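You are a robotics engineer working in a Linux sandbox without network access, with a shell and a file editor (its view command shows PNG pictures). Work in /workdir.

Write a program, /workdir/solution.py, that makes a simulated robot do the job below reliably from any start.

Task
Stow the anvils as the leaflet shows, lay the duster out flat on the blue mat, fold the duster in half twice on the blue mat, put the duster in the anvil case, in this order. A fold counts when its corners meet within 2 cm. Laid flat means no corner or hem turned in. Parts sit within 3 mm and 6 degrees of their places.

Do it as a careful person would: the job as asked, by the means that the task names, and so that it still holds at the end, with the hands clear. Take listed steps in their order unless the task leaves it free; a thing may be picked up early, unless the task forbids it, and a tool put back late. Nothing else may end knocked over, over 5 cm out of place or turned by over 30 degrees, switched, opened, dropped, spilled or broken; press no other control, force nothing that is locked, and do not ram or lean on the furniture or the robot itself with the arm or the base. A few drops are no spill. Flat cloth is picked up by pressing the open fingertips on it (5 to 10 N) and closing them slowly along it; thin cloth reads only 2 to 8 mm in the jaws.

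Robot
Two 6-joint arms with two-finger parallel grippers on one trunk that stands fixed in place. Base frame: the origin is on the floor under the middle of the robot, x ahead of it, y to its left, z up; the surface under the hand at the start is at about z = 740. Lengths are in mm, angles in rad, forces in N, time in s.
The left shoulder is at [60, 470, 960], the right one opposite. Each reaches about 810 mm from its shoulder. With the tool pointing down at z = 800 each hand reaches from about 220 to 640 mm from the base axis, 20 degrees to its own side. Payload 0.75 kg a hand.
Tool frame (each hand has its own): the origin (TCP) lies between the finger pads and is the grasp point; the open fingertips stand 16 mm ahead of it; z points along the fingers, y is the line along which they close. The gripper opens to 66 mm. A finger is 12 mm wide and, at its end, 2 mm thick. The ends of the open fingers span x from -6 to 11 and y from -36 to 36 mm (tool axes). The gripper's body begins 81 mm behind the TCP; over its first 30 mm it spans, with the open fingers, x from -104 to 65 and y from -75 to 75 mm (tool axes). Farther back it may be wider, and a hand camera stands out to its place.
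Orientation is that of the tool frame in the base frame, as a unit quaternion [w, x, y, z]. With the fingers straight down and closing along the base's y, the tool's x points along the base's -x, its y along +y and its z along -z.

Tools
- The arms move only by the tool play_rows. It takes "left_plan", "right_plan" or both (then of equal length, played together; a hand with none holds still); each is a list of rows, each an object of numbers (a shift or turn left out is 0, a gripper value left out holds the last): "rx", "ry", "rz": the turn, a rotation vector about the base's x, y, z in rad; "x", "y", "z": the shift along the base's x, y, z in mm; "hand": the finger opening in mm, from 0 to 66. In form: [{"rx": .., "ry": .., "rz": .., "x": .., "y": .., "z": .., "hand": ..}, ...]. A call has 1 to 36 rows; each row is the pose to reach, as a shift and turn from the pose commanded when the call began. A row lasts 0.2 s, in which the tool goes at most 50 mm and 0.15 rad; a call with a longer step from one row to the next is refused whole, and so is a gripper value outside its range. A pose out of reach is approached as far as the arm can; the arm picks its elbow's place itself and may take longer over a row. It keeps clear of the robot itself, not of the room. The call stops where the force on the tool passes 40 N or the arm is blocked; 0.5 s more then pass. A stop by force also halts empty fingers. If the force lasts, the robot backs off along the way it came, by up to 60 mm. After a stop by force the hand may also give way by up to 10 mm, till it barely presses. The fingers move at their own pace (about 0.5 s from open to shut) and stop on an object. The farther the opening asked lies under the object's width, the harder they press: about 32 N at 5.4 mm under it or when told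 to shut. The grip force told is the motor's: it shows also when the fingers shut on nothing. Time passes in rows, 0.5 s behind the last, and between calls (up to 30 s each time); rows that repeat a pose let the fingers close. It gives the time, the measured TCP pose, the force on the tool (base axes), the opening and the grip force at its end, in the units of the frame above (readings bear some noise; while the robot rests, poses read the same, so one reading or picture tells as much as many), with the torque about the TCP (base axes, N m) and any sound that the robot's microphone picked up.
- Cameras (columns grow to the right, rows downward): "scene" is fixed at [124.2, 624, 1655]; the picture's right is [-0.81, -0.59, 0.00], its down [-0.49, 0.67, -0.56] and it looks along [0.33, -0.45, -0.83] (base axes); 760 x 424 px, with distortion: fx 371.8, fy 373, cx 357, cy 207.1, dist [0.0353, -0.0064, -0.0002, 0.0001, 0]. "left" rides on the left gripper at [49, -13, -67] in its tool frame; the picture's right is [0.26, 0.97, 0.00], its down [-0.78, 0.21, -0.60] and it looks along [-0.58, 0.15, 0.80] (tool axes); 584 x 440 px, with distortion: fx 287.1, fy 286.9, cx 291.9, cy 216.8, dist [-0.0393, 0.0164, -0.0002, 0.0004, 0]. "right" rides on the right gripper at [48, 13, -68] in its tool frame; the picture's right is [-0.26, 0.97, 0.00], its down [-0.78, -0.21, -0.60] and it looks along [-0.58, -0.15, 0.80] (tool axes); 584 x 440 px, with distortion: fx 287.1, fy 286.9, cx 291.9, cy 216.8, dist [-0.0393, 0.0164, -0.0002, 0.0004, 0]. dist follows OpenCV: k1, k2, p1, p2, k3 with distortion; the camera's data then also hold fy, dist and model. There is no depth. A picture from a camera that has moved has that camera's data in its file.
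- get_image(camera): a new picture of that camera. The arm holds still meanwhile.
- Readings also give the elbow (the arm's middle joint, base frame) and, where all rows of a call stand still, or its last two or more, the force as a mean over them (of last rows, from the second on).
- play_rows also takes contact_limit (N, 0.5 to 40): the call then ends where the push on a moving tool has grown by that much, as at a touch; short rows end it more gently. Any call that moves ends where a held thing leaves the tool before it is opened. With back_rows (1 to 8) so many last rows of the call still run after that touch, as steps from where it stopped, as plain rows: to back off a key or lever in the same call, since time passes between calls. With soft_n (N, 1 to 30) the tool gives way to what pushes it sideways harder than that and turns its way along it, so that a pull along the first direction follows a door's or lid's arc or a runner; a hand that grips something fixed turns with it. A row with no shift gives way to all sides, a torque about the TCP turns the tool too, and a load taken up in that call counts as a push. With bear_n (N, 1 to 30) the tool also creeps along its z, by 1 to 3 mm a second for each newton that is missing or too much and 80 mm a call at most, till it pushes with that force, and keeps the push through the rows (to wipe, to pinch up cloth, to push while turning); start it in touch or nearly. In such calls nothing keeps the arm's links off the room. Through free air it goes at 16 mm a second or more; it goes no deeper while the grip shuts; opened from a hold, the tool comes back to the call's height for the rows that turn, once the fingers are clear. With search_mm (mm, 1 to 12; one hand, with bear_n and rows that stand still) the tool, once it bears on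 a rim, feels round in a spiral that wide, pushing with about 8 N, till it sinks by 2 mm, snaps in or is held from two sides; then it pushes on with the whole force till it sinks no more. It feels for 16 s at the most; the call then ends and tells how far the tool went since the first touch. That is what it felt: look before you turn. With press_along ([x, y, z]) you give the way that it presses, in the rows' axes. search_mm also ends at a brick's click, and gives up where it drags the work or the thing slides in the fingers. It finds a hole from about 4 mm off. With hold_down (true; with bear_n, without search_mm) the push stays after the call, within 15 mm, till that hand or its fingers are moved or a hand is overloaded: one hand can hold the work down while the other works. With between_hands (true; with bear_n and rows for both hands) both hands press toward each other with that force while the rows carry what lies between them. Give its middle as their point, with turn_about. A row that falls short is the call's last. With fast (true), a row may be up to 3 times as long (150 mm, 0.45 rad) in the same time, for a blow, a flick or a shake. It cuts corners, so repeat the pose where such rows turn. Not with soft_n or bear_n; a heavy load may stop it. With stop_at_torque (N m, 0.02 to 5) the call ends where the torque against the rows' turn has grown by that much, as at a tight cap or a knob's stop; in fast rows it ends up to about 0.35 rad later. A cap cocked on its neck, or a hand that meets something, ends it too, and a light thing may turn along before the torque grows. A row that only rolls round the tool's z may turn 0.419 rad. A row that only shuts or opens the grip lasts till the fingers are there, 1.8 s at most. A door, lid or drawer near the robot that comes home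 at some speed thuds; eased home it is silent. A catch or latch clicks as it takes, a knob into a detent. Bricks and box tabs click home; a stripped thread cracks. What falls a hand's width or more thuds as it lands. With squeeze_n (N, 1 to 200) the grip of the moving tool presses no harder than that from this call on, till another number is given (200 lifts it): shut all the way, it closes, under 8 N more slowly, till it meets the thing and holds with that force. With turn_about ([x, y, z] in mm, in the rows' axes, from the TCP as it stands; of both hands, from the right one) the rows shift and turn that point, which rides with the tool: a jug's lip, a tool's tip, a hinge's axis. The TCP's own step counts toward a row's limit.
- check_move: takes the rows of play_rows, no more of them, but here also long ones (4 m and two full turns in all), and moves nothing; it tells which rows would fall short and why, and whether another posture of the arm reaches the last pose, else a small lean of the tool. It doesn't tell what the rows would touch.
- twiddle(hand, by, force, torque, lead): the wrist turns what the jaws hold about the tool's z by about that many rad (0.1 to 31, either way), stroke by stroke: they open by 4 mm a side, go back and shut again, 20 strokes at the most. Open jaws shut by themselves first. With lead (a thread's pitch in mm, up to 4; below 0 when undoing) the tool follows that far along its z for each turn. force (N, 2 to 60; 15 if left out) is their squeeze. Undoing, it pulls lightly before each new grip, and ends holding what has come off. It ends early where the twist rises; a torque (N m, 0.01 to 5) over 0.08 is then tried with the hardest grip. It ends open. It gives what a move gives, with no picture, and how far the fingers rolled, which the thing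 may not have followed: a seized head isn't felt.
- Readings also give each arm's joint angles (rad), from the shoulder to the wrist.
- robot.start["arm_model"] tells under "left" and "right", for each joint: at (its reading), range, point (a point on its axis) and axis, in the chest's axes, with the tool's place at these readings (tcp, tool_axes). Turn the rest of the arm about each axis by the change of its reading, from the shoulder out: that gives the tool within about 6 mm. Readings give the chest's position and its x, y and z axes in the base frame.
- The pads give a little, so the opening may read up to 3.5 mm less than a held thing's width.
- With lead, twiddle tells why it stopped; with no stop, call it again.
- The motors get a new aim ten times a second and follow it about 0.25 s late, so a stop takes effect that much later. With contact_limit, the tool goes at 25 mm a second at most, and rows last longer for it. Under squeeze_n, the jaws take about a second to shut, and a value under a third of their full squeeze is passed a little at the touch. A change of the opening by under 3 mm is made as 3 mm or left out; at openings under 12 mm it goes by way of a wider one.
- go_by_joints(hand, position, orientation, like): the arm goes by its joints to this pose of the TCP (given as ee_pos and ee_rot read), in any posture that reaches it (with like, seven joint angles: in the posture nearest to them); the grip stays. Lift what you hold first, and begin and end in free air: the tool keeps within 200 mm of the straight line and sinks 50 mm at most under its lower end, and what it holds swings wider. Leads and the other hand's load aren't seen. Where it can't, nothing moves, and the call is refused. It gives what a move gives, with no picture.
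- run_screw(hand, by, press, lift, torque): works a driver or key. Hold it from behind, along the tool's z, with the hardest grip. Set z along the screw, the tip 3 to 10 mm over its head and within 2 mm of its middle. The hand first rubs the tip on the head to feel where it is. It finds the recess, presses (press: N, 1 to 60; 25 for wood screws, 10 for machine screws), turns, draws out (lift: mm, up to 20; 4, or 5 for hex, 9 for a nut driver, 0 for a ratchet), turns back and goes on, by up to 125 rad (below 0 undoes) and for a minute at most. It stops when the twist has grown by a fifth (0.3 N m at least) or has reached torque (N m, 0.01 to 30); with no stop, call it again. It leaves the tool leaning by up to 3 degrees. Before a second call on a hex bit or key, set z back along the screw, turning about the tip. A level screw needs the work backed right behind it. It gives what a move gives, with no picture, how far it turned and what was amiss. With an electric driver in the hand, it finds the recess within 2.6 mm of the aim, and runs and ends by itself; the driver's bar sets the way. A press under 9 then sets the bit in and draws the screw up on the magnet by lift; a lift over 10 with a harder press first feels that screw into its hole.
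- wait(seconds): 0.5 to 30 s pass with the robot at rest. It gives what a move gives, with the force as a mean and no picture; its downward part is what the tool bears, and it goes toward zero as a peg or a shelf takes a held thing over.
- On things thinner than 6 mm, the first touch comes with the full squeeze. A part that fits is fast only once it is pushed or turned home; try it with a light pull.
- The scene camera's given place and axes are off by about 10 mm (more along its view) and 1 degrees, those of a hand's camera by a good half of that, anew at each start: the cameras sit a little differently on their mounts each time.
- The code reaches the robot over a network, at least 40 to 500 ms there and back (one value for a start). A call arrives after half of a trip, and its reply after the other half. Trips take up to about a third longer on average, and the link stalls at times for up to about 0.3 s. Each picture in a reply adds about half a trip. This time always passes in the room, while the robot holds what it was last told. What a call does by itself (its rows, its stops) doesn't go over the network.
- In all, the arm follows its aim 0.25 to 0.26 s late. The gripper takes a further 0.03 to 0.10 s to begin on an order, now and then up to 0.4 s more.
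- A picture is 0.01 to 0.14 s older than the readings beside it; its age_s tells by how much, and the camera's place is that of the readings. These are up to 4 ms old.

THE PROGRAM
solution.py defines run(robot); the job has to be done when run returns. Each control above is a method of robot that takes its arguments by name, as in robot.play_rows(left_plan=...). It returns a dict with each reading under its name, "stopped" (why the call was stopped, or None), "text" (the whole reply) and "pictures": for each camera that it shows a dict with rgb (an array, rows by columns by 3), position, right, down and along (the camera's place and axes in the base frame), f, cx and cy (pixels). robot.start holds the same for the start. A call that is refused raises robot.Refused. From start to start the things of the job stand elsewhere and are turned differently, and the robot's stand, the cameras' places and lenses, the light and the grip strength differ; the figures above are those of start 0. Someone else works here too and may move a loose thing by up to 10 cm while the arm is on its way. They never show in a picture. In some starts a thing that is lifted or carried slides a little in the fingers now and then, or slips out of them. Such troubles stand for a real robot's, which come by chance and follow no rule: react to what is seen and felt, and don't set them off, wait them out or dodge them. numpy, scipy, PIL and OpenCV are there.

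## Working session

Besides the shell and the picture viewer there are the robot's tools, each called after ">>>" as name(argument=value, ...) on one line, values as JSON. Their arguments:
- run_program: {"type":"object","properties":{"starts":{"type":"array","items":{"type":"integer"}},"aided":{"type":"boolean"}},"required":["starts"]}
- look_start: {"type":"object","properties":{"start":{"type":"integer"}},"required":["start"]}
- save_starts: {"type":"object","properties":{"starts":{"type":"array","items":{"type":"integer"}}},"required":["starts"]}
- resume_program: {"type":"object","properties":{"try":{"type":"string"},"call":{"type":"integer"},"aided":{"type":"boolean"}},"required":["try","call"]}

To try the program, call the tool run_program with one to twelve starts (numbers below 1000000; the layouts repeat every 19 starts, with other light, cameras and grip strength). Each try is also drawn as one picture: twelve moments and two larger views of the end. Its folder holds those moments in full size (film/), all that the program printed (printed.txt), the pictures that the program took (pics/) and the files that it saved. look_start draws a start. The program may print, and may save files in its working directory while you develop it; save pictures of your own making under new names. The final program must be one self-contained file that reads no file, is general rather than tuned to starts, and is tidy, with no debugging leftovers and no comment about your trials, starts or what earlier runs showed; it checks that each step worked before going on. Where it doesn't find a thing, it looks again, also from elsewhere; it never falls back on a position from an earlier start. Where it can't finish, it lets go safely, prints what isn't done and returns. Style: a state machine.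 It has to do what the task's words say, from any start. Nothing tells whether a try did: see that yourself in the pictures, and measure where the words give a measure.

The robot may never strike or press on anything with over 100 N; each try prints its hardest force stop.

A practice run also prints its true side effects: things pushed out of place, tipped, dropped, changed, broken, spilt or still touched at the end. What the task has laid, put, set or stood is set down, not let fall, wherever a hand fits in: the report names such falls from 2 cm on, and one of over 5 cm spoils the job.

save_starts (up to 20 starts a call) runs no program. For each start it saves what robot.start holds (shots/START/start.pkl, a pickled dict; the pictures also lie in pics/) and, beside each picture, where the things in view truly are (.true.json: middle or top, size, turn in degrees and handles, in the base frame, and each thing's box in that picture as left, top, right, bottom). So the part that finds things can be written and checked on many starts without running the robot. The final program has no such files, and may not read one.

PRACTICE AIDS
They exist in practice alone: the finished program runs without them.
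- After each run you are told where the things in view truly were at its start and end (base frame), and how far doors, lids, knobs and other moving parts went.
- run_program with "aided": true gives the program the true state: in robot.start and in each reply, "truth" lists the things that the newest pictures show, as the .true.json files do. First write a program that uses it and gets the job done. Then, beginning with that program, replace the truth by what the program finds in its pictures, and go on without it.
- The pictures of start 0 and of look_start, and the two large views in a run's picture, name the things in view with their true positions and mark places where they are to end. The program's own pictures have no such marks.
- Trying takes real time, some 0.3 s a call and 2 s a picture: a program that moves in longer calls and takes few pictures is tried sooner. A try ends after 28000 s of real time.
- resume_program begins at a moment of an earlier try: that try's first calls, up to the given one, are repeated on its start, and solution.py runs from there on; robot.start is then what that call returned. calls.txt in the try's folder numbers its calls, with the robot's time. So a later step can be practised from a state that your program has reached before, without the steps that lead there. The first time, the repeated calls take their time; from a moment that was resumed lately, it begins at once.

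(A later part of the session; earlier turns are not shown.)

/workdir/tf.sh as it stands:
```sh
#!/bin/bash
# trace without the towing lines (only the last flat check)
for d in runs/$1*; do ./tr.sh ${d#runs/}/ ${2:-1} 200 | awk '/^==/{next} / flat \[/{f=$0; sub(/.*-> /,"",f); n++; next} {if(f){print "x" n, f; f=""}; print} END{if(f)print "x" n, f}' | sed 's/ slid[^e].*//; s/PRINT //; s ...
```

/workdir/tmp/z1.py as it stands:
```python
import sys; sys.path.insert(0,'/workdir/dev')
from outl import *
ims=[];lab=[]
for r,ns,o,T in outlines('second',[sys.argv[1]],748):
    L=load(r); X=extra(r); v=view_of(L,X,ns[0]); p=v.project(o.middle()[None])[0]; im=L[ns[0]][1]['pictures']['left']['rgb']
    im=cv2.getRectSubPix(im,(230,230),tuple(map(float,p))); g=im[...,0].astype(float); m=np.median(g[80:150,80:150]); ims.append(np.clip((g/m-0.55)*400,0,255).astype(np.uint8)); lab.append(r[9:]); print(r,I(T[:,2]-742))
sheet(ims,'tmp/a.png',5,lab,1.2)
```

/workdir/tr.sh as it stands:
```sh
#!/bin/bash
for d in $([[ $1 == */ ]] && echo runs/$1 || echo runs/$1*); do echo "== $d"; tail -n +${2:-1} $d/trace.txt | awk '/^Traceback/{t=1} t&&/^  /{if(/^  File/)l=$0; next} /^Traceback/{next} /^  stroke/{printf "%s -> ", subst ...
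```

>>> run_program(starts=[0,1,2,4,5,6,8,9,11,14,15,17], aided=true)

```text
start 0: the program ran to its end; ended at 348 s after 188 calls; force stops 0; side effects: none; picture: runs/057_start0/film.png
truly, at the start (base frame, mm): flat anvil middle [343.0, 333.0, 760.0], turned -102.0 degrees; vee anvil middle [315.0, 492.0, 763.0], turned 25.0 degrees; ball anvil middle [454.0, 553.0, 765.0], turned -93.0 degrees; spot anvil middle [284.0, 243.0, 767.0], turned -85.0 degrees; duster middle [484.0, -240.0, 741.0], its own corners [[300.0, -336.0, 741.0], [569.0, -420.0, 742.0], [658.0, -151.0, 743.0], [390.0, -67.0, 743.0]], 100% lying open; blue mat top [485.0, 25.0, 742.0], turned -90.0 degrees; anvil case top [488.0, 345.0, 748.0], turned -90.0 degrees; anvil case middle [525.0, 345.0, 760.0], turned -90.0 degrees
truly, at the end (base frame, mm): flat anvil middle [343.0, 333.0, 760.0], turned -102.0 degrees; vee anvil middle [315.0, 492.0, 763.0], turned 25.0 degrees; ball anvil middle [454.0, 553.0, 765.0], turned -93.0 degrees; spot anvil middle [284.0, 243.0, 767.0], turned -85.0 degrees; duster middle [487.0, 343.0, 755.0], its own corners [[580.0, 300.0, 757.0], [548.0, 278.0, 752.0], [559.0, 281.0, 750.0], [562.0, 304.0, 765.0]], 28% lying open; anvil case top [488.0, 345.0, 748.0], turned -90.0 degrees; anvil case middle [525.0, 345.0, 760.0], turned -90.0 degrees

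start 1: the program ran to its end; ended at 341 s after 196 calls; force stops 0; side effects: none; picture: runs/057_start1/film.png
truly, at the start (base frame, mm): flat anvil middle [389.0, 484.0, 760.0], turned -168.0 degrees; vee anvil middle [293.0, 381.0, 763.0], turned -87.0 degrees; ball anvil middle [297.0, 320.0, 765.0], turned -93.0 degrees; spot anvil middle [302.0, 257.0, 767.0], turned 33.0 degrees; duster middle [490.0, -375.0, 734.0], its own corners [[356.0, -469.0, 668.0], [636.0, -471.0, 688.0], [619.0, -232.0, 741.0], [338.0, -255.0, 741.0]], 86% lying open; blue mat top [485.0, -25.0, 742.0], turned -90.0 degrees; anvil case top [488.0, 295.0, 748.0], turned -90.0 degrees; anvil case middle [525.0, 295.0, 760.0], turned -90.0 degrees; brass test panel middle [697.0, 630.0, 810.0], turned -90.0 degrees; red terminal nut middle [620.0, 645.0, 751.0], turned 90.0 degrees
truly, at the end (base frame, mm): flat anvil middle [389.0, 484.0, 760.0], turned -168.0 degrees; vee anvil middle [293.0, 381.0, 763.0], turned -87.0 degrees; ball anvil middle [297.0, 320.0, 765.0], turned -93.0 degrees; spot anvil middle [302.0, 257.0, 767.0], turned 33.0 degrees; duster middle [469.0, 286.0, 754.0], its own corners [[537.0, 206.0, 749.0], [510.0, 217.0, 751.0], [511.0, 206.0, 749.0], [524.0, 203.0, 750.0]], 28% lying open; blue mat top [485.0, -25.0, 742.0], turned -90.0 degrees; anvil case top [488.0, 295.0, 748.0], turned -90.0 degrees; anvil case middle [525.0, 295.0, 760.0], turned -90.0 degrees

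start 2: the program ran to its end; ended at 356 s after 158 calls; force stops 0; side effects: none; picture: runs/057_start2/film.png
truly, at the start (base frame, mm): flat anvil middle [375.0, 476.0, 760.0], turned 47.0 degrees; vee anvil middle [310.0, 388.0, 763.0], turned 111.0 degrees; ball anvil middle [336.0, 327.0, 765.0], turned -102.0 degrees; spot anvil middle [309.0, 252.0, 767.0], turned 49.0 degrees; duster middle [557.0, -354.0, 739.0], its own corners [[395.0, -478.0, 727.0], [673.0, -474.0, 687.0], [713.0, -237.0, 741.0], [434.0, -202.0, 743.0]], 98% lying open; blue mat top [485.0, -25.0, 742.0], turned -90.0 degrees; anvil case top [488.0, 295.0, 748.0], turned -90.0 degrees; anvil case middle [525.0, 295.0, 760.0], turned -90.0 degrees
truly, at the end (base frame, mm): flat anvil middle [375.0, 476.0, 760.0], turned 47.0 degrees; vee anvil middle [310.0, 388.0, 763.0], turned 111.0 degrees; ball anvil middle [336.0, 327.0, 765.0], turned -102.0 degrees; spot anvil middle [309.0, 252.0, 767.0], turned 49.0 degrees; duster middle [473.0, 288.0, 755.0], its own corners [[524.0, 201.0, 757.0], [517.0, 210.0, 754.0], [508.0, 200.0, 761.0], [510.0, 215.0, 763.0]], 26% lying open; blue mat top [485.0, -25.0, 742.0], turned -90.0 degrees; anvil case top [488.0, 295.0, 748.0], turned -90.0 degrees; anvil case middle [525.0, 295.0, 760.0], turned -90.0 degrees

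start 4: the program ran to its end; ended at 390 s after 200 calls; force stops 0; side effects: none; picture: runs/057_start4/film.png
truly, at the start (base frame, mm): flat anvil middle [436.0, 460.0, 760.0], turned 37.0 degrees; vee anvil middle [289.0, 445.0, 763.0], turned -110.0 degrees; ball anvil middle [347.0, 379.0, 765.0], turned 53.0 degrees; spot anvil middle [327.0, 255.0, 767.0], turned 136.0 degrees; duster middle [493.0, -366.0, 736.0], its own corners [[322.0, -475.0, 722.0], [598.0, -470.0, 666.0], [658.0, -262.0, 741.0], [381.0, -207.0, 744.0]], 92% lying open; blue mat top [485.0, -25.0, 742.0], turned -90.0 degrees; anvil case top [488.0, 295.0, 748.0], turned -90.0 degrees; anvil case middle [525.0, 295.0, 760.0], turned -90.0 degrees
truly, at the end (base frame, mm): flat anvil middle [436.0, 460.0, 760.0], turned 37.0 degrees; vee anvil middle [289.0, 445.0, 763.0], turned -110.0 degrees; ball anvil middle [347.0, 379.0, 765.0], turned 53.0 degrees; spot anvil middle [327.0, 255.0, 767.0], turned 136.0 degrees; duster middle [482.0, 293.0, 756.0], its own corners [[560.0, 222.0, 753.0], [535.0, 224.0, 751.0], [540.0, 226.0, 749.0], [542.0, 228.0, 765.0]], 27% lying open; blue mat top [485.0, -25.0, 742.0], turned -90.0 degrees; anvil case top [488.0, 295.0, 748.0], turned -90.0 degrees; anvil case middle [525.0, 295.0, 760.0], turned -90.0 degrees

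start 5: the program ran to its end; ended at 368 s after 177 calls; force stops 1, the hardest at 40 N; side effects: none; picture: runs/057_start5/film.png
truly, at the start (base frame, mm): flat anvil middle [332.0, 171.0, 760.0], turned -62.0 degrees; vee anvil middle [402.0, 380.0, 763.0], turned 86.0 degrees; ball anvil middle [464.0, 398.0, 765.0], turned 91.0 degrees; spot anvil middle [292.0, 108.0, 767.0], turned -96.0 degrees; duster middle [427.0, -396.0, 741.0], its own corners [[284.0, -545.0, 741.0], [565.0, -539.0, 742.0], [565.0, -256.0, 743.0], [284.0, -261.0, 743.0]], 100% lying open; blue mat top [485.0, -125.0, 742.0], turned -90.0 degrees; anvil case top [488.0, 195.0, 748.0], turned -90.0 degrees; anvil case middle [525.0, 195.0, 760.0], turned -90.0 degrees; leaflet middle [801.0, 82.0, 873.0], turned -88.0 degrees
truly, at the end (base frame, mm): flat anvil middle [332.0, 171.0, 760.0], turned -62.0 degrees; vee anvil middle [402.0, 380.0, 763.0], turned 86.0 degrees; ball anvil middle [464.0, 398.0, 765.0], turned 91.0 degrees; spot anvil middle [292.0, 108.0, 767.0], turned -96.0 degrees; duster middle [474.0, 191.0, 755.0], its own corners [[526.0, 107.0, 753.0], [524.0, 114.0, 751.0], [523.0, 107.0, 749.0], [524.0, 128.0, 766.0]], 26% lying open; blue mat top [485.0, -125.0, 742.0], turned -90.0 degrees; anvil case top [488.0, 195.0, 748.0], turned -90.0 degrees; anvil case middle [525.0, 195.0, 760.0], turned -90.0 degrees

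start 6: the program ran to its end; ended at 274 s after 153 calls; force stops 0; side effects: none; picture: runs/057_start6/film.png
truly, at the start (base frame, mm): flat anvil middle [343.0, 164.0, 760.0], turned -93.0 degrees; vee anvil middle [349.0, 400.0, 763.0], turned 170.0 degrees; ball anvil middle [328.0, 241.0, 765.0], turned -102.0 degrees; spot anvil middle [299.0, 110.0, 767.0], turned -85.0 degrees; duster middle [524.0, -404.0, 741.0], its own corners [[336.0, -491.0, 741.0], [600.0, -587.0, 734.0], [702.0, -324.0, 741.0], [439.0, -227.0, 743.0]], 100% lying open; blue mat top [485.0, -125.0, 742.0], turned -90.0 degrees; anvil case top [488.0, 195.0, 748.0], turned -90.0 degrees; anvil case middle [525.0, 195.0, 760.0], turned -90.0 degrees
truly, at the end (base frame, mm): flat anvil middle [343.0, 164.0, 760.0], turned -93.0 degrees; vee anvil middle [349.0, 400.0, 763.0], turned 170.0 degrees; ball anvil middle [328.0, 241.0, 765.0], turned -102.0 degrees; spot anvil middle [299.0, 110.0, 767.0], turned -85.0 degrees; duster middle [474.0, 178.0, 753.0], its own corners [[548.0, 102.0, 758.0], [522.0, 107.0, 751.0], [535.0, 113.0, 749.0], [529.0, 105.0, 764.0]], 28% lying open; blue mat top [485.0, -125.0, 742.0], turned -90.0 degrees; anvil case top [488.0, 195.0, 748.0], turned -90.0 degrees; anvil case middle [525.0, 195.0, 760.0], turned -90.0 degrees

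start 8: the program ran to its end; ended at 390 s after 186 calls; force stops 0; side effects: none; picture: runs/057_start8/film.png
truly, at the start (base frame, mm): flat anvil middle [300.0, 152.0, 760.0], turned -82.0 degrees; vee anvil middle [372.0, 379.0, 763.0], turned -30.0 degrees; ball anvil middle [335.0, 251.0, 765.0], turned 136.0 degrees; spot anvil middle [295.0, 94.0, 767.0], turned 74.0 degrees; duster middle [537.0, -457.0, 738.0], its own corners [[441.0, -576.0, 667.0], [709.0, -558.0, 742.0], [630.0, -286.0, 743.0], [361.0, -370.0, 741.0]], 96% lying open; blue mat top [485.0, -125.0, 742.0], turned -90.0 degrees; anvil case top [488.0, 195.0, 748.0], turned -90.0 degrees; anvil case middle [525.0, 195.0, 760.0], turned -90.0 degrees
truly, at the end (base frame, mm): vee anvil middle [372.0, 379.0, 763.0], turned -30.0 degrees; ball anvil middle [335.0, 251.0, 765.0], turned 136.0 degrees; duster middle [477.0, 193.0, 756.0], its own corners [[549.0, 123.0, 755.0], [535.0, 122.0, 751.0], [536.0, 119.0, 749.0], [531.0, 128.0, 764.0]], 27% lying open; blue mat top [485.0, -125.0, 742.0], turned -90.0 degrees; anvil case top [488.0, 195.0, 748.0], turned -90.0 degrees; anvil case middle [525.0, 195.0, 760.0], turned -90.0 degrees

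start 9: the program ran to its end; ended at 308 s after 173 calls; force stops 0; side effects: none; picture: runs/057_start9/film.png
truly, at the start (base frame, mm): flat anvil middle [342.0, 278.0, 760.0], turned -99.0 degrees; vee anvil middle [309.0, 382.0, 763.0], turned 5.0 degrees; ball anvil middle [470.0, 454.0, 765.0], turned 21.0 degrees; spot anvil middle [347.0, 214.0, 767.0], turned -99.0 degrees; duster middle [445.0, -344.0, 740.0], its own corners [[287.0, -476.0, 734.0], [566.0, -481.0, 705.0], [597.0, -221.0, 744.0], [317.0, -195.0, 743.0]], 100% lying open; blue mat top [485.0, -25.0, 742.0], turned -90.0 degrees; anvil case top [488.0, 295.0, 748.0], turned -90.0 degrees; anvil case middle [525.0, 295.0, 760.0], turned -90.0 degrees
truly, at the end (base frame, mm): flat anvil middle [342.0, 278.0, 760.0], turned -99.0 degrees; vee anvil middle [309.0, 382.0, 763.0], turned 5.0 degrees; ball anvil middle [470.0, 454.0, 765.0], turned 21.0 degrees; spot anvil middle [347.0, 214.0, 767.0], turned -99.0 degrees; duster middle [479.0, 292.0, 755.0], its own corners [[549.0, 209.0, 749.0], [520.0, 222.0, 751.0], [521.0, 214.0, 749.0], [527.0, 215.0, 768.0]], 28% lying open; blue mat top [485.0, -25.0, 742.0], turned -90.0 degrees; anvil case top [488.0, 295.0, 748.0], turned -90.0 degrees; anvil case middle [525.0, 295.0, 760.0], turned -90.0 degrees

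start 11: the program ran to its end; ended at 358 s after 191 calls; force stops 0; side effects: none; picture: runs/057_start11/film.png
truly, at the start (base frame, mm): flat anvil middle [415.0, 562.0, 760.0], turned 56.0 degrees; vee anvil middle [343.0, 468.0, 763.0], turned -107.0 degrees; ball anvil middle [346.0, 268.0, 765.0], turned 86.0 degrees; spot anvil middle [280.0, 283.0, 767.0], turned 21.0 degrees; duster middle [440.0, -310.0, 738.0], its own corners [[270.0, -426.0, 729.0], [547.0, -422.0, 675.0], [602.0, -202.0, 741.0], [325.0, -152.0, 743.0]], 96% lying open; blue mat top [485.0, 25.0, 742.0], turned -90.0 degrees; anvil case top [488.0, 345.0, 748.0], turned -90.0 degrees; anvil case middle [525.0, 345.0, 760.0], turned -90.0 degrees; brass test panel middle [697.0, 680.0, 810.0], turned -90.0 degrees; red terminal nut middle [620.0, 695.0, 751.0], turned 90.0 degrees; end cap middle [560.0, 730.0, 749.0], turned 90.0 degrees
truly, at the end (base frame, mm): flat anvil middle [415.0, 562.0, 760.0], turned 56.0 degrees; vee anvil middle [343.0, 468.0, 763.0], turned -107.0 degrees; ball anvil middle [346.0, 268.0, 765.0], turned 86.0 degrees; spot anvil middle [280.0, 283.0, 767.0], turned 21.0 degrees; duster middle [484.0, 339.0, 754.0], its own corners [[562.0, 287.0, 750.0], [542.0, 274.0, 752.0], [539.0, 253.0, 750.0], [549.0, 282.0, 765.0]], 28% lying open; blue mat top [485.0, 25.0, 742.0], turned -90.0 degrees; anvil case top [488.0, 345.0, 748.0], turned -90.0 degrees; anvil case middle [525.0, 345.0, 760.0], turned -90.0 degrees

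start 14: the program ran to its end; ended at 258 s after 142 calls; force stops 0; side effects: none; picture: runs/057_start14/film.png
truly, at the start (base frame, mm): flat anvil middle [290.0, 165.0, 760.0], turned -98.0 degrees; vee anvil middle [392.0, 418.0, 763.0], turned 86.0 degrees; ball anvil middle [300.0, 245.0, 765.0], turned -101.0 degrees; spot anvil middle [346.0, 164.0, 767.0], turned -105.0 degrees; duster middle [553.0, -424.0, 740.0], its own corners [[365.0, -511.0, 741.0], [629.0, -587.0, 703.0], [732.0, -344.0, 741.0], [468.0, -247.0, 743.0]], 100% lying open; blue mat top [485.0, -125.0, 742.0], turned -90.0 degrees; anvil case top [488.0, 195.0, 748.0], turned -90.0 degrees; anvil case middle [525.0, 195.0, 760.0], turned -90.0 degrees
truly, at the end (base frame, mm): flat anvil middle [290.0, 165.0, 760.0], turned -98.0 degrees; vee anvil middle [392.0, 418.0, 763.0], turned 86.0 degrees; ball anvil middle [300.0, 245.0, 765.0], turned -101.0 degrees; spot anvil middle [346.0, 164.0, 767.0], turned -105.0 degrees; duster middle [475.0, 190.0, 754.0], its own corners [[538.0, 107.0, 760.0], [523.0, 115.0, 752.0], [529.0, 114.0, 749.0], [523.0, 117.0, 764.0]], 28% lying open; blue mat top [485.0, -125.0, 742.0], turned -90.0 degrees; anvil case top [488.0, 195.0, 748.0], turned -90.0 degrees; anvil case middle [525.0, 195.0, 760.0], turned -90.0 degrees

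start 15: the program ran to its end; ended at 279 s after 149 calls; force stops 0; side effects: none; picture: runs/057_start15/film.png
truly, at the start (base frame, mm): flat anvil middle [382.0, 478.0, 760.0], turned -124.0 degrees; vee anvil middle [306.0, 382.0, 763.0], turned -98.0 degrees; ball anvil middle [312.0, 297.0, 765.0], turned -10.0 degrees; spot anvil middle [345.0, 242.0, 767.0], turned -94.0 degrees; duster middle [437.0, -294.0, 741.0], its own corners [[254.0, -390.0, 741.0], [523.0, -475.0, 741.0], [613.0, -206.0, 743.0], [344.0, -121.0, 743.0]], 100% lying open; blue mat top [485.0, -25.0, 742.0], turned -90.0 degrees; anvil case top [488.0, 295.0, 748.0], turned -90.0 degrees; anvil case middle [525.0, 295.0, 760.0], turned -90.0 degrees
truly, at the end (base frame, mm): flat anvil middle [382.0, 478.0, 760.0], turned -124.0 degrees; vee anvil middle [306.0, 382.0, 763.0], turned -98.0 degrees; ball anvil middle [312.0, 297.0, 765.0], turned -10.0 degrees; spot anvil middle [345.0, 242.0, 767.0], turned -94.0 degrees; duster middle [476.0, 284.0, 755.0], its own corners [[525.0, 200.0, 763.0], [507.0, 218.0, 752.0], [508.0, 214.0, 749.0], [541.0, 209.0, 763.0]], 28% lying open; blue mat top [485.0, -25.0, 742.0], turned -90.0 degrees; anvil case top [488.0, 295.0, 748.0], turned -90.0 degrees; anvil case middle [525.0, 295.0, 760.0], turned -90.0 degrees

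start 17: the program ran to its end; ended at 404 s after 193 calls; force stops 0; side effects: none; picture: runs/057_start17/film.png
truly, at the start (base frame, mm): flat anvil middle [307.0, 267.0, 760.0], turned -108.0 degrees; vee anvil middle [317.0, 395.0, 763.0], turned 34.0 degrees; ball anvil middle [460.0, 499.0, 765.0], turned -53.0 degrees; spot anvil middle [298.0, 194.0, 767.0], turned 86.0 degrees; duster middle [494.0, -379.0, 733.0], its own corners [[318.0, -471.0, 713.0], [590.0, -468.0, 644.0], [664.0, -286.0, 741.0], [390.0, -219.0, 744.0]], 86% lying open; blue mat top [485.0, -25.0, 742.0], turned -90.0 degrees; anvil case top [488.0, 295.0, 748.0], turned -90.0 degrees; anvil case middle [525.0, 295.0, 760.0], turned -90.0 degrees
truly, at the end (base frame, mm): flat anvil middle [307.0, 267.0, 760.0], turned -108.0 degrees; vee anvil middle [317.0, 395.0, 763.0], turned 34.0 degrees; ball anvil middle [460.0, 499.0, 765.0], turned -53.0 degrees; spot anvil middle [298.0, 194.0, 767.0], turned 86.0 degrees; duster middle [473.0, 292.0, 757.0], its own corners [[580.0, 258.0, 749.0], [511.0, 223.0, 751.0], [520.0, 238.0, 749.0], [486.0, 245.0, 766.0]], 28% lying open; blue mat top [485.0, -25.0, 742.0], turned -90.0 degrees; anvil case top [488.0, 295.0, 748.0], turned -90.0 degrees; anvil case middle [525.0, 295.0, 760.0], turned -90.0 degrees
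```

```bash
cd /workdir; ./tf.sh 057 1 130; python tmp/z1.py 057 >/dev/null
```

```text
layout 0 land=22 crimp=0
x9 104 flat [397 395] 76.5 [447 70] -1 t0 
119 first 37.8 D-A [-4 -9] C-B [-2 -4] 
l [1 32] 7@90 -> 128 first 37.9 D-A [-2 -6] C-B [-6 0] 
 flip 3.1/7 3.9/32 DA-R [-5 -19 -4] [0 -14 -6] CB-R [24 -29] [38 -21]
 freed CDA-B [-14 -8 1] [5 4 23] [-10 13 28] MAX 34
163 second 19.6 [535 37] 4 [-11 -5 3] [22 7 11] [3 10 18] t31 MAX 36 
 hangs 3.1 max 38
183 stowed 20.4 [503 342] 16 [-11 -3 2] [21 19 7] [3 23 15] t39 MAX 39 
layout 1 land=22
x1 9 flat [350 359] 61.9 [494 -353] 1 t1 
14 lift_corner check_flat
x5 55 flat [398 374] 73.8 [460 -190] -8 t13 
r [-109 122] 51@127 -> 61 smooth_duster check_flat
x9 105 flat [398 393] 76.3 [445 -77] -1 t4 
124 first 37.8 D-A [-6 -9] C-B [-4 -9] 
r [29 30] 12@91 -> 134 first 37.6 D-A [1 -9] C-B [-2 1] 
 flip 2.7/26 3.0/4 DA-R [1 -22 23] [-1 -6 15] CB-R [31 -17] [32 -20]
 freed CDA-B [-1 3 2] [26 -0 0] [13 3 2] MAX 27
167 second 19.9 [542 -55] 1 [-3 1 2] [24 -1 0] [9 -5 1] t20 MAX 27 
 hangs 3.8 max 28
191 stowed 19.9 [483 285] -10 [-1 11 2] [26 -0 0] [13 -3 1] t33 MAX 29 
layout 11
x10 107 flat [398 395] 76.3 [436 70] 0 t0 
124 first 38.0 D-A [-4 -7] C-B [-1 -0] 
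l [16 29] 9@89 -> 134 first 38.4 D-A [0 -3] C-B [-6 4] 
 flip 7.8/21 3.3/6 DA-R [-0 -10 21] [-0 -11 -5] CB-R [29 -17] [35 -20]
 freed CDA-B [-6 3 3] [7 10 5] [-20 7 18] MAX 30
165 second 19.0 [521 33] 1 [-4 6 2] [8 14 5] [-6 8 14] t22 MAX 18 
 hangs 3.0 max 36
186 stowed 21.2 [486 334] 0 [3 21 2] [23 34 0] [10 29 15] t42 MAX 41 
layout 14 land=22
x4 43 flat [397 395] 76.0 [426 -121] -7 t1 
l [121 121] 40@77 -> [54] CLOSE {'left case': 8}
 [55] CLOSE {'left case': 7}
x5 56 flat [401 393] 76.0 [446 -93] -0 t3 
73 first 38.0 D-A [-7 -7] C-B [-5 -14] 
r [33 31] 13@92 -> 81 first 37.7 D-A [0 -6] C-B [-4 -1] 
 flip 2.4/33 3.1/34 DA-R [-1 -18 -2] [-0 -9 -3] CB-R [30 -15] [37 -13]
 freed CDA-B [-7 -2 3] [1 -4 21] [-23 3 18] MAX 29
 [111] CLOSE {'left case': 10}
 [112] CLOSE {'left case': 9}
 [113] CLOSE {'left case': 0}
114 second 19.7 [524 -66] 6 [-6 -2 2] [8 -7 13] [-6 -2 15] t25 MAX 18 
 hangs 3.1 max 20
136 stowed 20.2 [477 186] -8 [-6 1 3] [9 -7 11] [-6 3 15] t32 MAX 19 
layout 15
x2 22 flat [397 375] 72.5 [461 -217] -14 t18 
r [-118 122] 49@124 -> 26 smooth_duster check_flat
x6 64 flat [398 395] 76.3 [446 -70] 0 t0 
81 first 38.1 D-A [-4 -8] C-B [-4 -10] 
r [16 32] 9@92 -> 91 first 37.6 D-A [6 -8] C-B [-0 2] 
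 flip 2.7/34 7.5/22 DA-R [5 -14 17] [-2 -13 -7] CB-R [37 -12] [38 -14]
 freed CDA-B [-0 2 2] [-7 -9 0] [-11 -3 23] MAX 26
123 second 18.1 [550 -48] 3 [-0 3 2] [-1 -9 0] [19 2 11] t29 MAX 25 
 hangs 4.8 max 27
144 stowed 21.8 [492 282] -9 [-1 4 3] [17 -14 14] [33 -5 14] t33 MAX 37 
layout 17
x1 9 flat [382 336] 61.7 [499 -343] -11 t1 
14 lift_corner check_flat
x3 35 flat [399 387] 75.7 [459 -211] -24 t12 
r [-113 123] 32@111 -> 41 smooth_duster check_flat
x9 108 flat [395 395] 75.9 [443 -63] -1 t4 
129 first 38.1 D-A [-9 -9] C-B [-6 -15] 
r [37 32] 15@91 -> 139 first 37.5 D-A [-3 -10] C-B [-2 -4] 
 flip 3.1/4 2.7/10 DA-R [3 -26 23] [-1 -3 15] CB-R [21 -33] [38 -17]
 freed CDA-B [-16 -15 0] [-15 -6 42] [-53 13 28] MAX 61
168 second 18.0 [573 -51] 4 [-16 -15 0] [66 30 0] [-41 9 17] t32 MAX 110 
 hangs 5.5 max 105
188 stowed 21.5 [495 293] 13 [-9 -15 2] [60 20 0] [-34 7 17] t40 MAX 96 
layout 2
x6 70 flat [396 396] 76.1 [444 -70] -2 t0 
91 first 37.9 D-A [-5 -7] C-B [-5 -8] 
r [17 30] 9@92 -> 101 first 37.7 D-A [1 -7] C-B [-3 -1] 
 flip 3.2/21 4.3/21 DA-R [-5 -25 2] [0 -16 -5] CB-R [34 -17] [36 -18]
 freed CDA-B [-1 1 2] [0 -6 14] [-20 3 19] MAX 28
132 second 18.6 [520 -54] 5 [-2 -0 2] [6 -5 8] [-6 3 12] t28 MAX 15 
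 hangs 7.5 max 18
153 stowed 19.8 [468 287] -18 [9 10 -7] [16 1 -4] [2 15 2] t36 MAX 21 
layout 4 land=22
x9 112 flat [394 395] 75.6 [443 -61] -0 t0 
134 first 37.8 D-A [-5 -9] C-B [-4 -5] 
r [2 31] 7@91 -> 144 first 38.0 D-A [-0 -7] C-B [-5 1] 
 flip 3.8/33 3.8/33 DA-R [-5 -23 0] [-0 -16 -5] CB-R [31 -19] [36 -20]
 freed CDA-B [-4 1 3] [12 5 15] [-11 8 20] MAX 24
174 second 19.9 [531 -58] 5 [-5 1 2] [19 6 6] [3 5 16] t26 MAX 25 
 hangs 3.3 max 24
195 stowed 19.9 [487 291] 1 [-5 -2 2] [20 -4 4] [2 2 16] t37 MAX 25 
layout 5
x7 77 flat [400 390] 75.7 [446 -86] 0 t6 
96 first 38.3 D-A [-8 -6] C-B [-7 -11] 
r [18 31] 9@92 -> 107 first 37.6 D-A [4 -7] C-B [-2 2] 
 [126] CLOSE {'left case': 7}
 flip 2.9/23 3.2/23 DA-R [1 -22 23] [-1 -15 -4] CB-R [33 -16] [35 -17]
 [130] CLOSE {'left case': 1}
 freed CDA-B [-2 1 2] [2 -3 3] [-20 4 19] MAX 28
 [134] CLOSE {'left case': 8}
 [135] CLOSE {'left case': 0}
 [136] CLOSE {'left case': 9}
136 second 18.0 [525 -65] 3 [-2 1 2] [1 -4 3] [-9 -1 16] t26 MAX 18 
 [147] Hitch in stow_duster: stopped in row 2 (left hand): the force on the tool passed its limit at 40 N (the readings are from a
147 let_go check_second
150 second 18.1 [525 -65] 3 [-2 1 2] [1 -4 3] [-9 0 16] t26 MAX 18 
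 hangs 3.5 max 24
172 stowed 19.1 [475 189] -11 [1 7 2] [3 -0 4] [1 21 17] t36 MAX 27 
layout 6 land=22
x4 49 flat [396 394] 75.9 [425 -116] -6 t1 
l [122 122] 40@84 -> [60] CLOSE {'left case': 9}
x5 63 flat [400 392] 75.8 [439 -93] -2 t4 
83 first 37.6 D-A [-8 -8] C-B [-7 -14] 
r [45 25] 19@88 -> 94 first 37.6 D-A [-0 -6] C-B [-7 -2] 
 flip 2.7/33 3.4/33 DA-R [-2 -18 -3] [-0 -15 -7] CB-R [26 -23] [38 -16]
 freed CDA-B [-12 -7 2] [6 -5 18] [-21 -4 18] MAX 28
 [125] CLOSE {'left case': 0}
126 second 20.5 [527 -76] 2 [-12 -7 2] [13 -9 13] [-7 -9 15] t23 MAX 27 
 hangs 2.7 max 26
148 stowed 20.3 [480 170] -4 [-13 -6 2] [13 -11 9] [-6 -8 15] t31 MAX 27 
layout 8
x7 69 flat [398 396] 76.3 [427 -116] -5 t0 
l [122 122] 40@73 -> [80] CLOSE {'left case': 8}
 [81] CLOSE {'left case': 7}
 [82] CLOSE {'left case': 9}
x10 103 flat [401 392] 75.8 [450 -82] -2 t6 
122 first 38.1 D-A [-3 -7] C-B [-3 -4] 
r [1 30] 7@92 -> 131 first 38.1 D-A [0 -6] C-B [-4 -0] 
 [152] CLOSE {'left case': 8}
 flip 2.4/20 4.4/21 DA-R [-4 -21 -1] [-0 -12 -5] CB-R [35 -23] [38 -23]
 [156] CLOSE {'left case': 2}
 freed CDA-B [-2 -0 2] [5 7 14] [-21 18 19] MAX 34
 [160] CLOSE {'left case': 9}
 [161] CLOSE {'left case': 0}
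162 second 18.8 [532 -67] 6 [-2 -1 2] [10 6 10] [-7 13 16] t26 MAX 22 
 hangs 4.0 max 21
183 stowed 20.1 [487 197] -2 [-1 3 2] [13 4 6] [-5 9 15] t34 MAX 21 
layout 9 land=22 crimp=0
x7 86 flat [399 396] 76.3 [440 -74] -1 t1 
105 first 38.0 D-A [-3 -9] C-B [-2 -6] 
r [0 30] 7@91 -> 115 first 37.8 D-A [3 -8] C-B [-2 0] 
 flip 2.4/33 3.7/10 DA-R [3 -15 24] [-0 -18 -2] CB-R [37 -15] [39 -16]
 freed CDA-B [-1 1 2] [27 -4 0] [-15 -4 19] MAX 46
149 second 20.0 [533 -54] 4 [-4 0 2] [24 -6 0] [-2 -7 18] t29 MAX 32 
 hangs 3.3 max 29
169 stowed 20.2 [491 287] -14 [-1 8 2] [28 -5 0] [6 1 19] t39 MAX 32 
```

View /workdir/tmp/a.png

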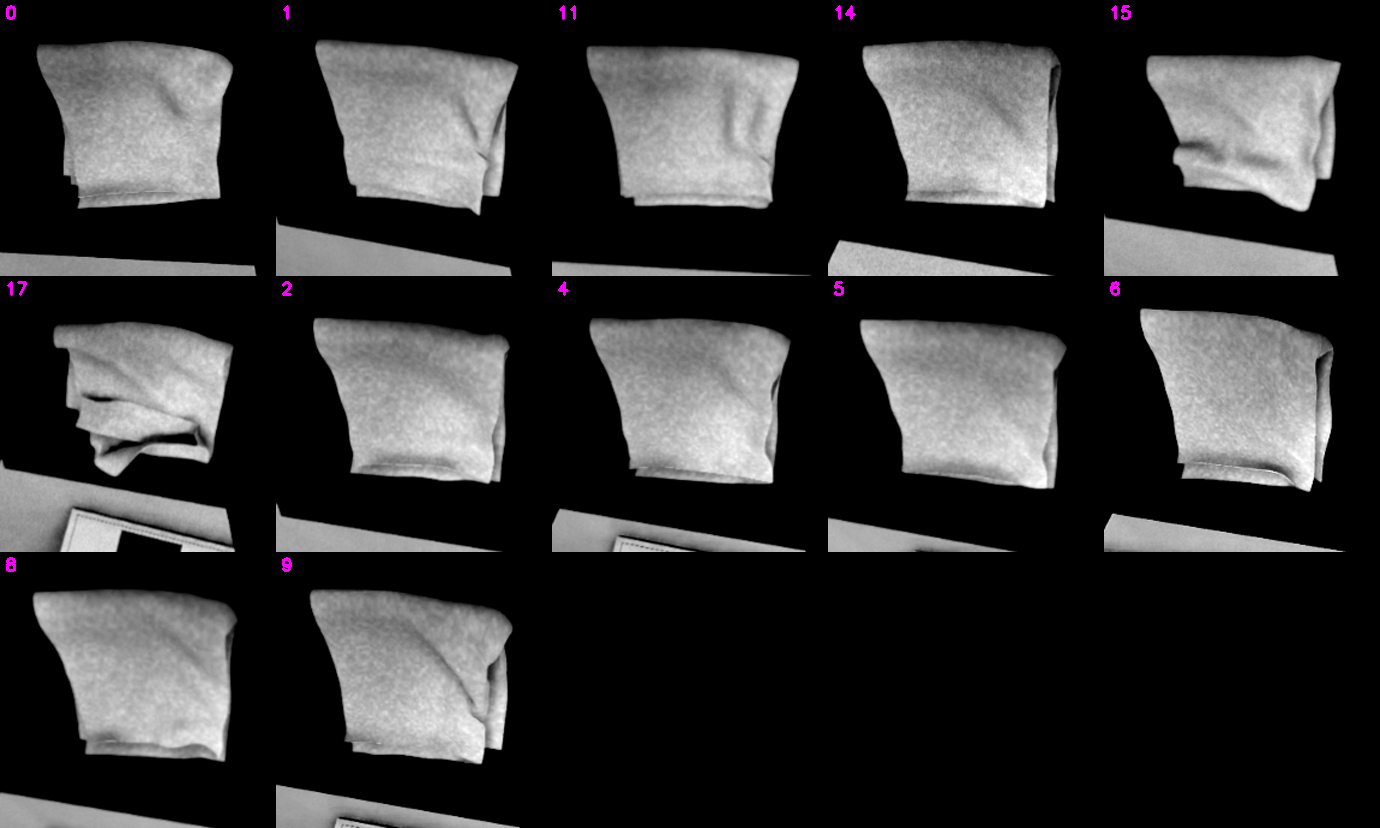

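```bash
cd /workdir && for r in runs/04* runs/05[0-2]*; do s=$(grep -h "second" $r/trace.txt 2>/dev/null | tail -1 | sed 's/.*DCB-A//; s/\. */ /g; s/  */ /g' | cut -c1-70); [ -n "$s" ] && echo "${r#runs/} $s"; done; ls tmp | grep src_; sed -n '/def fold_twice/,/def check_second/p' tmp/src_050/60_duster.py | head -20;  sed -n '/def fold_twice/,/def check_second/p' tmp/src_052/60_duster.py | head -8; ls lab; cp -r src tmp/src_057
```

```text
040_start0  [-3 -6 0 ] [14 1 -1 ] [ 3 1 -1 ] MAX 18 
041_start0  [ 1 -9 -1 ] [23 7 -1 ] [ 3 3 -1 ] MAX 27 
043_start12  [-9 16 4 ] [-28 34 0 ] [-28 31 2 ] MAX 44 
043_start17  [-1 4 3 ] [10 2 -2 ] [ 2 2 -1 ] MAX 12 
043_start2  [-3 -8 1 ] [12 -1 -2 ] [-0 4 -2 ] MAX 17 
043_start3  [-7 4 2 ] [-7 21 0 ] [-2 8 1 ] MAX 22 
043_start5  [-3 -8 2 ] [12 5 -2 ] [ 3 1 -1 ] MAX 20 
043_start6  [-1 -8 -1 ] [16 -4 -1 ] [ 1 7 -1 ] MAX 19 
043_start9  [-6 3 2 ] [ 9 -6 -3 ] [-4 -7 -3 ] MAX 18 
044_start14  [11 8 ] [-7 25 ] [-0 10 ] t31 MAX 26 
044_start5  [2 9 ] [ 10 -11 ] [ 1 -10 ] t29 MAX 22 
044_start6  [11 6 ] [-18 33 ] [-2 7 ] t30 MAX 40 
044_start8  [ 5 17 ] [-31 52 ] [-27 21 ] t24 MAX 60 
044_start9  [ 6 -2 ] [-13 3 ] [ -1 -13 ] t28 MAX 20 
045_start0  [-3 -6 ] [ 15 -19 ] [ 5 -8 ] t25 MAX 24 
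046_start0  [-5 -6 ] [10 21 ] [-3 15 ] t24 MAX 31 
048_start12  [ -3 -12 ] [ 7 32 ] [ 3 25 ] t23 MAX 45 
048_start14  [-5 -5 ] [10 -6 ] [-0 2 ] t23 MAX 15 
049_start0  [ -2 -13 ] [ 5 -8 ] [ -3 -12 ] t22 MAX 13 
049_start11  [ -2 -10 ] [ 6 12 ] [2 6 ] t30 MAX 24 
049_start12  [ -4 -12 ] [ 6 -4 ] [ 0 -11 ] t30 MAX 13 
049_start13  [-3 -3 ] [ 9 -3 ] [ 1 -18 ] t24 MAX 18 
049_start14  [-3 -8 ] [ 7 12 ] [ 1 -3 ] t23 MAX 22 
049_start16  [-0 -9 ] [ 6 19 ] [-1 10 ] t26 MAX 29 
049_start17  [-3 -6 ] [10 -3 ] [ 0 -16 ] t24 MAX 16 
049_start2  [ -4 -12 ] [7 1 ] [-0 2 ] t21 MAX 17 
049_start3  [-1 -9 ] [11 10 ] [0 0 ] t27 MAX 23 
049_start5  [-1 -6 ] [8 2 ] [0 0 ] t26 MAX 12 
049_start6  [-3 -6 ] [ 6 12 ] [ 1 -11 ] t22 MAX 24 
049_start9  [ 15 -24 ] [15 14 ] [3 8 ] t40 MAX 38 
050_start0  [ 9 -6 ] [ 12 -13 ] [29 -1 ] t23 MAX 29 
050_start11  [17 -3 ] [22 -5 ] [39 11 ] t22 MAX 42 
050_start12  [ 111 -100 ] [ 140 -109 ] [156 -87 ] t35 MAX 179 
050_start13  [137 -97 ] [ 144 -102 ] [160 -88 ] t31 MAX 183 
050_start14  [ 150 -100 ] [150 -91 ] [159 -85 ] t36 MAX 181 
050_start16  [32 -4 ] [ 7 -23 ] [26 -9 ] t29 MAX 33 
050_start17  [ 158 -101 ] [ 141 -104 ] [153 -94 ] t32 MAX 189 
050_start2  [23 7 ] [ 5 22 ] [11 29 ] t50 MAX 31 
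050_start3  [112 -90 ] [142 -91 ] [151 -85 ] t28 MAX 174 
050_start6  [35 10 ] [ 9 -17 ] [29 9 ] t31 MAX 38 
050_start9  [18 -9 ] [ 12 -19 ] [28 -5 ] t25 MAX 29 
051_start12  [-1 31 ] [35 27 ] [ 9 50 ] t52 MAX 51 
051_start14  [ -1 -14 ] [12 7 ] [-1 14 ] t30 MAX 28 
051_start16  [-2 0 ] [9 4 ] [-1 -1 ] t26 MAX 13 
051_start22  [ -2 -10 ] [ 6 -5 ] [-1 -5 ] t22 MAX 10 
051_start24  [-2 -8 ] [ 11 -18 ] [ -1 -17 ] t22 MAX 21 
051_start3  [-2 1 ] [ 13 -14 ] [ -0 -17 ] t24 MAX 22 
051_start31  [ 5 -15 ] [13 1 ] [ 1 10 ] t35 MAX 25 
051_start33  [-1 -7 ] [ 10 -12 ] [ 0 -16 ] t20 MAX 16 
051_start35  [-3 -3 ] [ 9 21 ] [ 2 16 ] t29 MAX 27 
051_start5  [-3 -3 ] [ 9 -13 ] [ 0 -18 ] t16 MAX 18 
051_start6  [-2 -8 ] [8 4 ] [0 1 ] t29 MAX 16 
052_start1  [-4 9 ] [ 3 35 ] [-3 7 ] t27 MAX 36 
052_start15  [ 25 -67 ] [ 133 -110 ] [44 72 ] t44 MAX 203 
052_start18  [ -2 -17 ] [ 15 -13 ] [-1 -6 ] t28 MAX 20 
052_start39  [-0 -9 ] [ 7 14 ] [ 2 17 ] t22 MAX 26 
052_start4  [-2 -3 ] [ 5 17 ] [ 0 17 ] t24 MAX 21 
052_start7  [ 3 -11 ] [ 5 30 ] [ 0 15 ] t26 MAX 41 
052_start8  [ 17 -11 ] [ 7 49 ] [-1 16 ] t25 MAX 61 
src_047
src_049
src_050
src_051
src_052
src_053
src_055
    def fold_twice(self):
        """Take the near end by its hem and its crease, and lay it on the far end."""
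        rig, left, right = self.rig, self.left, self.right
        far_left, near_left, near, far = self.outline.corners()
        ahead = level(far_left - near_left)
        leftward = np.cross(UP, ahead)
        gap, bite = V.get('gap', 36), V.get('bite', 29)
        spots = {left: near_left - V.get('crease', 26) * leftward, right: near + V.get('hem', 21) * leftward}

        def by_end(arm, edge):
            point = at_height(edge + (bite - gap / 2) * ahead, MAT_TOP)
            return pinch_hold(arm, point, ahead, -np.pi / 2 * arm.sign, 33 * DEG, V.get('tip', 3) * DEG)

        rig.reach(moved({arm: by_end(arm, spot) for arm, spot in spots.items()}, UP * 50), gap)
        edges = {arm: self.glance(arm).edge(spot, -ahead) for arm, spot in spots.items()}
        if max(length(edges[arm] - spots[arm]) for arm in spots) > 12:
            raise Hitch("the duster has moved")
        self.pinch({arm: by_end(arm, edge) for arm, edge in edges.items()})
        span, top = CLOTH - 2 * bite + V.get('past', 0), V.get('top', 95)
        arc = (0.1, 0.35 * top), (0.28, 0.8 * top), (0.52, top), (0.74, 0.75 * top), (0.92, 30), (1, V.get('land', 12))
    def fold_twice(self):
        """Raise both layers to a ridge by the hem; the other hand takes the ridge by the crease."""
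        rig, left, right = self.rig, self.left, self.right
        far_left, near_left, near, far = self.outline.corners()
        middle, across = at_height((near + far) / 2, MAT_TOP), level(far_left - near_left)
        middle = middle + V.get('shift', 0) * across
        along = np.cross(across, UP)
        hem, crease = self.outline.edge(middle, along), self.outline.edge(middle, -along)
MUJOCO_LOG.TXT
c_kb1.8_diag0_mu_c0.6_mu_m0.9.pkl
c_kb1.8_diag1_mu_c0.6_mu_m0.9.pkl
c_kb2.3_diag0.pkl
c_kb2.3_diag1.pkl
d_kb1.8_diag0_mu_c0.6_mu_m0.9.pkl
d_kb1.8_diag1_mu_c0.6_mu_m0.9.pkl
d_kb2.3_diag0.pkl
d_kb2.3_diag1.pkl
sim.py
t1.py
t10.py
t11.py
t2.py
t3.py
t4.py
t5.py
t6.out
t6.png
t6.py
t7.py
t8.py
t9.py
```

```bash
cd /workdir && sed -n '/def fold_twice/,/def check_second/p' tmp/src_051/60_duster.py; diff <(sed -n '/def fold_twice/,/def check_second/p' tmp/src_049/60_duster.py) <(sed -n '/def fold_twice/,/def check_second/p' tmp/src_051/60_duster.py) | grep '^<'; echo;  diff <(sed -n '/def fold_twice/,/def check_second/p' tmp/src_052/60_duster.py) <(sed -n '/def fold_twice/,/def check_second/p' tmp/src_051/60_duster.py) | grep '^<'; for r in runs/049* runs/051*; do echo ${r#runs/} $(grep -h "layout\| first" $r/trace.txt | sed 's/layout [0-9]*//; s/.*D-A//; s/\. */ /g; s/  */ /g'| tr '\n' ' ' | cut -c1-70) $(grep -h second $r/trace.txt | tail -1 | sed 's/.*DCB-A//; s/\. */ /g'); done; python tmp/z1.py 051 >/dev/null
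```

```text
    def fold_twice(self):
        """Raise both layers to a ridge by the hem; the other hand takes the ridge by the crease."""
        rig, left, right = self.rig, self.left, self.right
        far_left, near_left, near, far = self.outline.corners()
        middle, across = at_height((near + far) / 2, MAT_TOP), level(far_left - near_left)
        middle = middle + V.get('shift', 0) * across
        along = np.cross(across, UP)
        hem, crease = self.outline.edge(middle, along), self.outline.edge(middle, -along)
        tilts = np.array(V.get('tilts', (28, 33, 33))) * DEG

        def by_hem(edge):
            return {right: pinch_hold(right, edge - V.get('hem', 9) * along, across, np.pi / 2, tilts[0])}

        def by_ridge(inset, tilt):
            return {left: pinch_hold(left, crease + inset * along + UP * V.get('hover', 4), across, -np.pi / 2, tilt)}

        inset, gap, height = V.get('crease', 34), V.get('gap', 42), V.get('tent', 42)
        rig.reach(moved(by_hem(hem) | by_ridge(inset, tilts[1]), UP * 45), 38)
        closer = self.glance(right).edge(hem, along)
        if length(closer - hem) > 10:
            raise Hitch("the duster has moved")
        self.pinch(by_hem(closer), UP * height - along * height**2 / 280)
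        for inset in (inset, inset + 6):
            rig.grip([left], [gap])
            rig.lift(by_ridge(inset, tilts[1]))
            rig.grip([left], [0, 0])
            if left.gap > 2.2:
                break
            gap += 8
        self.take_hold(by_hem(closer) | by_ridge(inset, tilts[2]))
        level_holds = moved(self.holds, UP * (height + 10))
        rig.lift(level_holds)
        wall = to_base(self.places.case, (-85, -CASE_HALF, 0))
        end = np.array([V.get('end', 505), min(np.clip((hem + crease)[1] / 2, -10, 50), wall[1] - 130), 0])
        edge = to_own(self.places.mat, end)[0] - BENCH_FRONT
        sweep = (edge + 30, 150, 15), (edge + 30, 90, 15), (edge + 5, 55, 15), (edge - 30, 26, 15), (25, 18, 15), (0, V.get('land', 9), 12)
        self.drape(level_holds, end, toward(self.places.mat[2]), sweep)
        self.stage = self.check_second_fold
        return self.stage

    def check_second_fold(self):
<             return {right: pinch_hold(right, edge - V.get('hem', 9) * along, across, np.pi / 2, 28 * DEG)}
<         ridge = crease + V.get('crease', 28) * along + UP * V.get('hover', 4)
<         by_ridge = {left: pinch_hold(left, ridge, across, -np.pi / 2, 33 * DEG)}
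<         rig.reach(moved(by_hem(hem) | by_ridge, UP * 45), 38)
<         height = V.get('tent', 50)
<         if V.get('again'):
<             first = moved(by_ridge, -8 * along - 3 * UP)
<             self.pinch(by_hem(closer) | first)
<             rig.carry(self.holds, moved(self.holds, UP * 40), moved(self.holds, UP * 18), step=8)
<             raised = moved(by_hem(closer), UP * 18)
<         else:
<             self.pinch(by_hem(closer))
<             raised = moved(self.holds, UP * height - along * height**2 / 280)
<             rig.carry(self.holds, raised, step=10)
<         rig.grip([left], [V.get('gap', 50)])
<         rig.line({left: left.tip_pose(*by_ridge[left])}, step=10)
<         rig.grip([left], [0, 0])
<         self.take_hold(by_hem(closer) | by_ridge)
<         aside = min(np.clip((hem + crease)[1] / 2, -10, 50), wall[1] - 130)
<         land = V.get('land', 9)
<         sweep = (230, 140), (155, 106), (105, 68), (55, 28), (25, land + 3), (0, land)
<         self.drape(np.array([V.get('end', 505), aside, 0]), toward(0), sweep, [raised | by_ridge, moved(self.holds, UP * (height + 10))])

<         tilts = np.array(V.get('tilts', (38, 41, 22))) * DEG
<             return {left: pinch_hold(left, crease + V.get('lshift', 0) * across + inset * along + UP * V.get('hover', 4), across, -np.pi / 2, tilt)}
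<             rig.shut([left])
049_start0 tent=50 crease=30 gap=36 [ -3 -10 ] C-B [-2 -1 ] [ -2 -13 ] [ 5 -8 ] [ -3 -12 ] t22 MAX 13
049_start11 tent=35 crease=40 gap=40 [-4 -7 ] C-B [-2 -0 ] [ -2 -10 ] [ 6 12 ] [2 6 ] t30 MAX 24
049_start12 tent=42 crease=30 gap=46 [-3 -7 ] C-B [-1 -1 ] [ -4 -12 ] [ 6 -4 ] [ 0 -11 ] t30 MAX 13
049_start13 tent=50 crease=30 gap=36 [-3 -8 ] C-B [-3 -2 ] [-3 -3 ] [ 9 -3 ] [ 1 -18 ] t24 MAX 18
049_start14 tent=42 crease=30 gap=46 [-4 -8 ] C-B [-3 -4 ] [-3 -8 ] [ 7 12 ] [ 1 -3 ] t23 MAX 22
049_start16 tent=35 crease=40 gap=40 [ -3 -10 ] C-B [-3 -4 ] [-0 -9 ] [ 6 19 ] [-1 10 ] t26 MAX 29
049_start17 tent=42 crease=30 gap=46 [-2 -8 ] C-B [-2 -1 ] [-3 -6 ] [10 -3 ] [ 0 -16 ] t24 MAX 16
049_start2 tent=35 crease=40 gap=40 [-5 -8 ] C-B [-3 -3 ] [ -4 -12 ] [7 1 ] [-0 2 ] t21 MAX 17
049_start3 tent=42 crease=30 gap=46 [-6 -7 ] C-B [-4 -4 ] [-1 -9 ] [11 10 ] [0 0 ] t27 MAX 23
049_start5 tent=50 crease=30 gap=36 [-3 -7 ] C-B [-3 -0 ] [-1 -6 ] [8 2 ] [0 0 ] t26 MAX 12
049_start6 tent=35 crease=40 gap=40 [-0 -9 ] C-B [-0 -1 ] [-3 -6 ] [ 6 12 ] [ 1 -11 ] t22 MAX 24
049_start9 tent=50 crease=30 gap=36 [-6 -8 ] C-B [-4 -7 ] [ -5 -11 ] C-B [ 3 [ 15 -24 ] [15 14 ] [3 8 ] t40 MAX 38
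051_start12 deep=38 [-13 8 ] C-B [-11 -9 ] [-1 31 ] [35 27 ] [ 9 50 ] t52 MAX 51
051_start14 deep=38 [-7 -8 ] C-B [-5 -6 ] [ -6 -12 ] C-B [ 2 -2 ] [ -1 -14 ] [12 7 ] [-1 14 ] t30 MAX 28
051_start16 deep=38 [-4 -7 ] C-B [-3 -3 ] [-2 0 ] [9 4 ] [-1 -1 ] t26 MAX 13
051_start22 deep=38 [ -2 -10 ] C-B [-1 0 ] [ -2 -10 ] [ 6 -5 ] [-1 -5 ] t22 MAX 10
051_start24 tilts=(38, 41, 22) deep=46 wide=58 [ -4 -11 ] C-B [ -3 -10 ] [-2 -8 ] [ 11 -18 ] [ -1 -17 ] t22 MAX 21
051_start25 tilts=(38, 41, 22) deep=46 wide=58 [-32 -3 ] C-B [ 93 -212 ] [-33
051_start3 tilts=(38, 41, 22) deep=46 wide=58 [-4 -8 ] C-B [-3 0 ] [-2 1 ] [ 13 -14 ] [ -0 -17 ] t24 MAX 22
051_start31 deep=38 [-8 -8 ] C-B [-6 -7 ] [ 5 -15 ] [13 1 ] [ 1 10 ] t35 MAX 25
051_start33 tilts=(38, 41, 22) deep=46 wide=58 [-4 -9 ] C-B [-2 -0 ] [-1 -7 ] [ 10 -12 ] [ 0 -16 ] t20 MAX 16
051_start35 deep=38 [-4 -8 ] C-B [-2 -5 ] [-3 -3 ] [ 9 21 ] [ 2 16 ] t29 MAX 27
051_start5 deep=38 [-3 -7 ] C-B [-2 -1 ] [-3 -3 ] [ 9 -13 ] [ 0 -18 ] t16 MAX 18
051_start6 deep=38 [-4 -9 ] C-B [-2 -2 ] [-2 -8 ] [8 4 ] [0 1 ] t29 MAX 16
```

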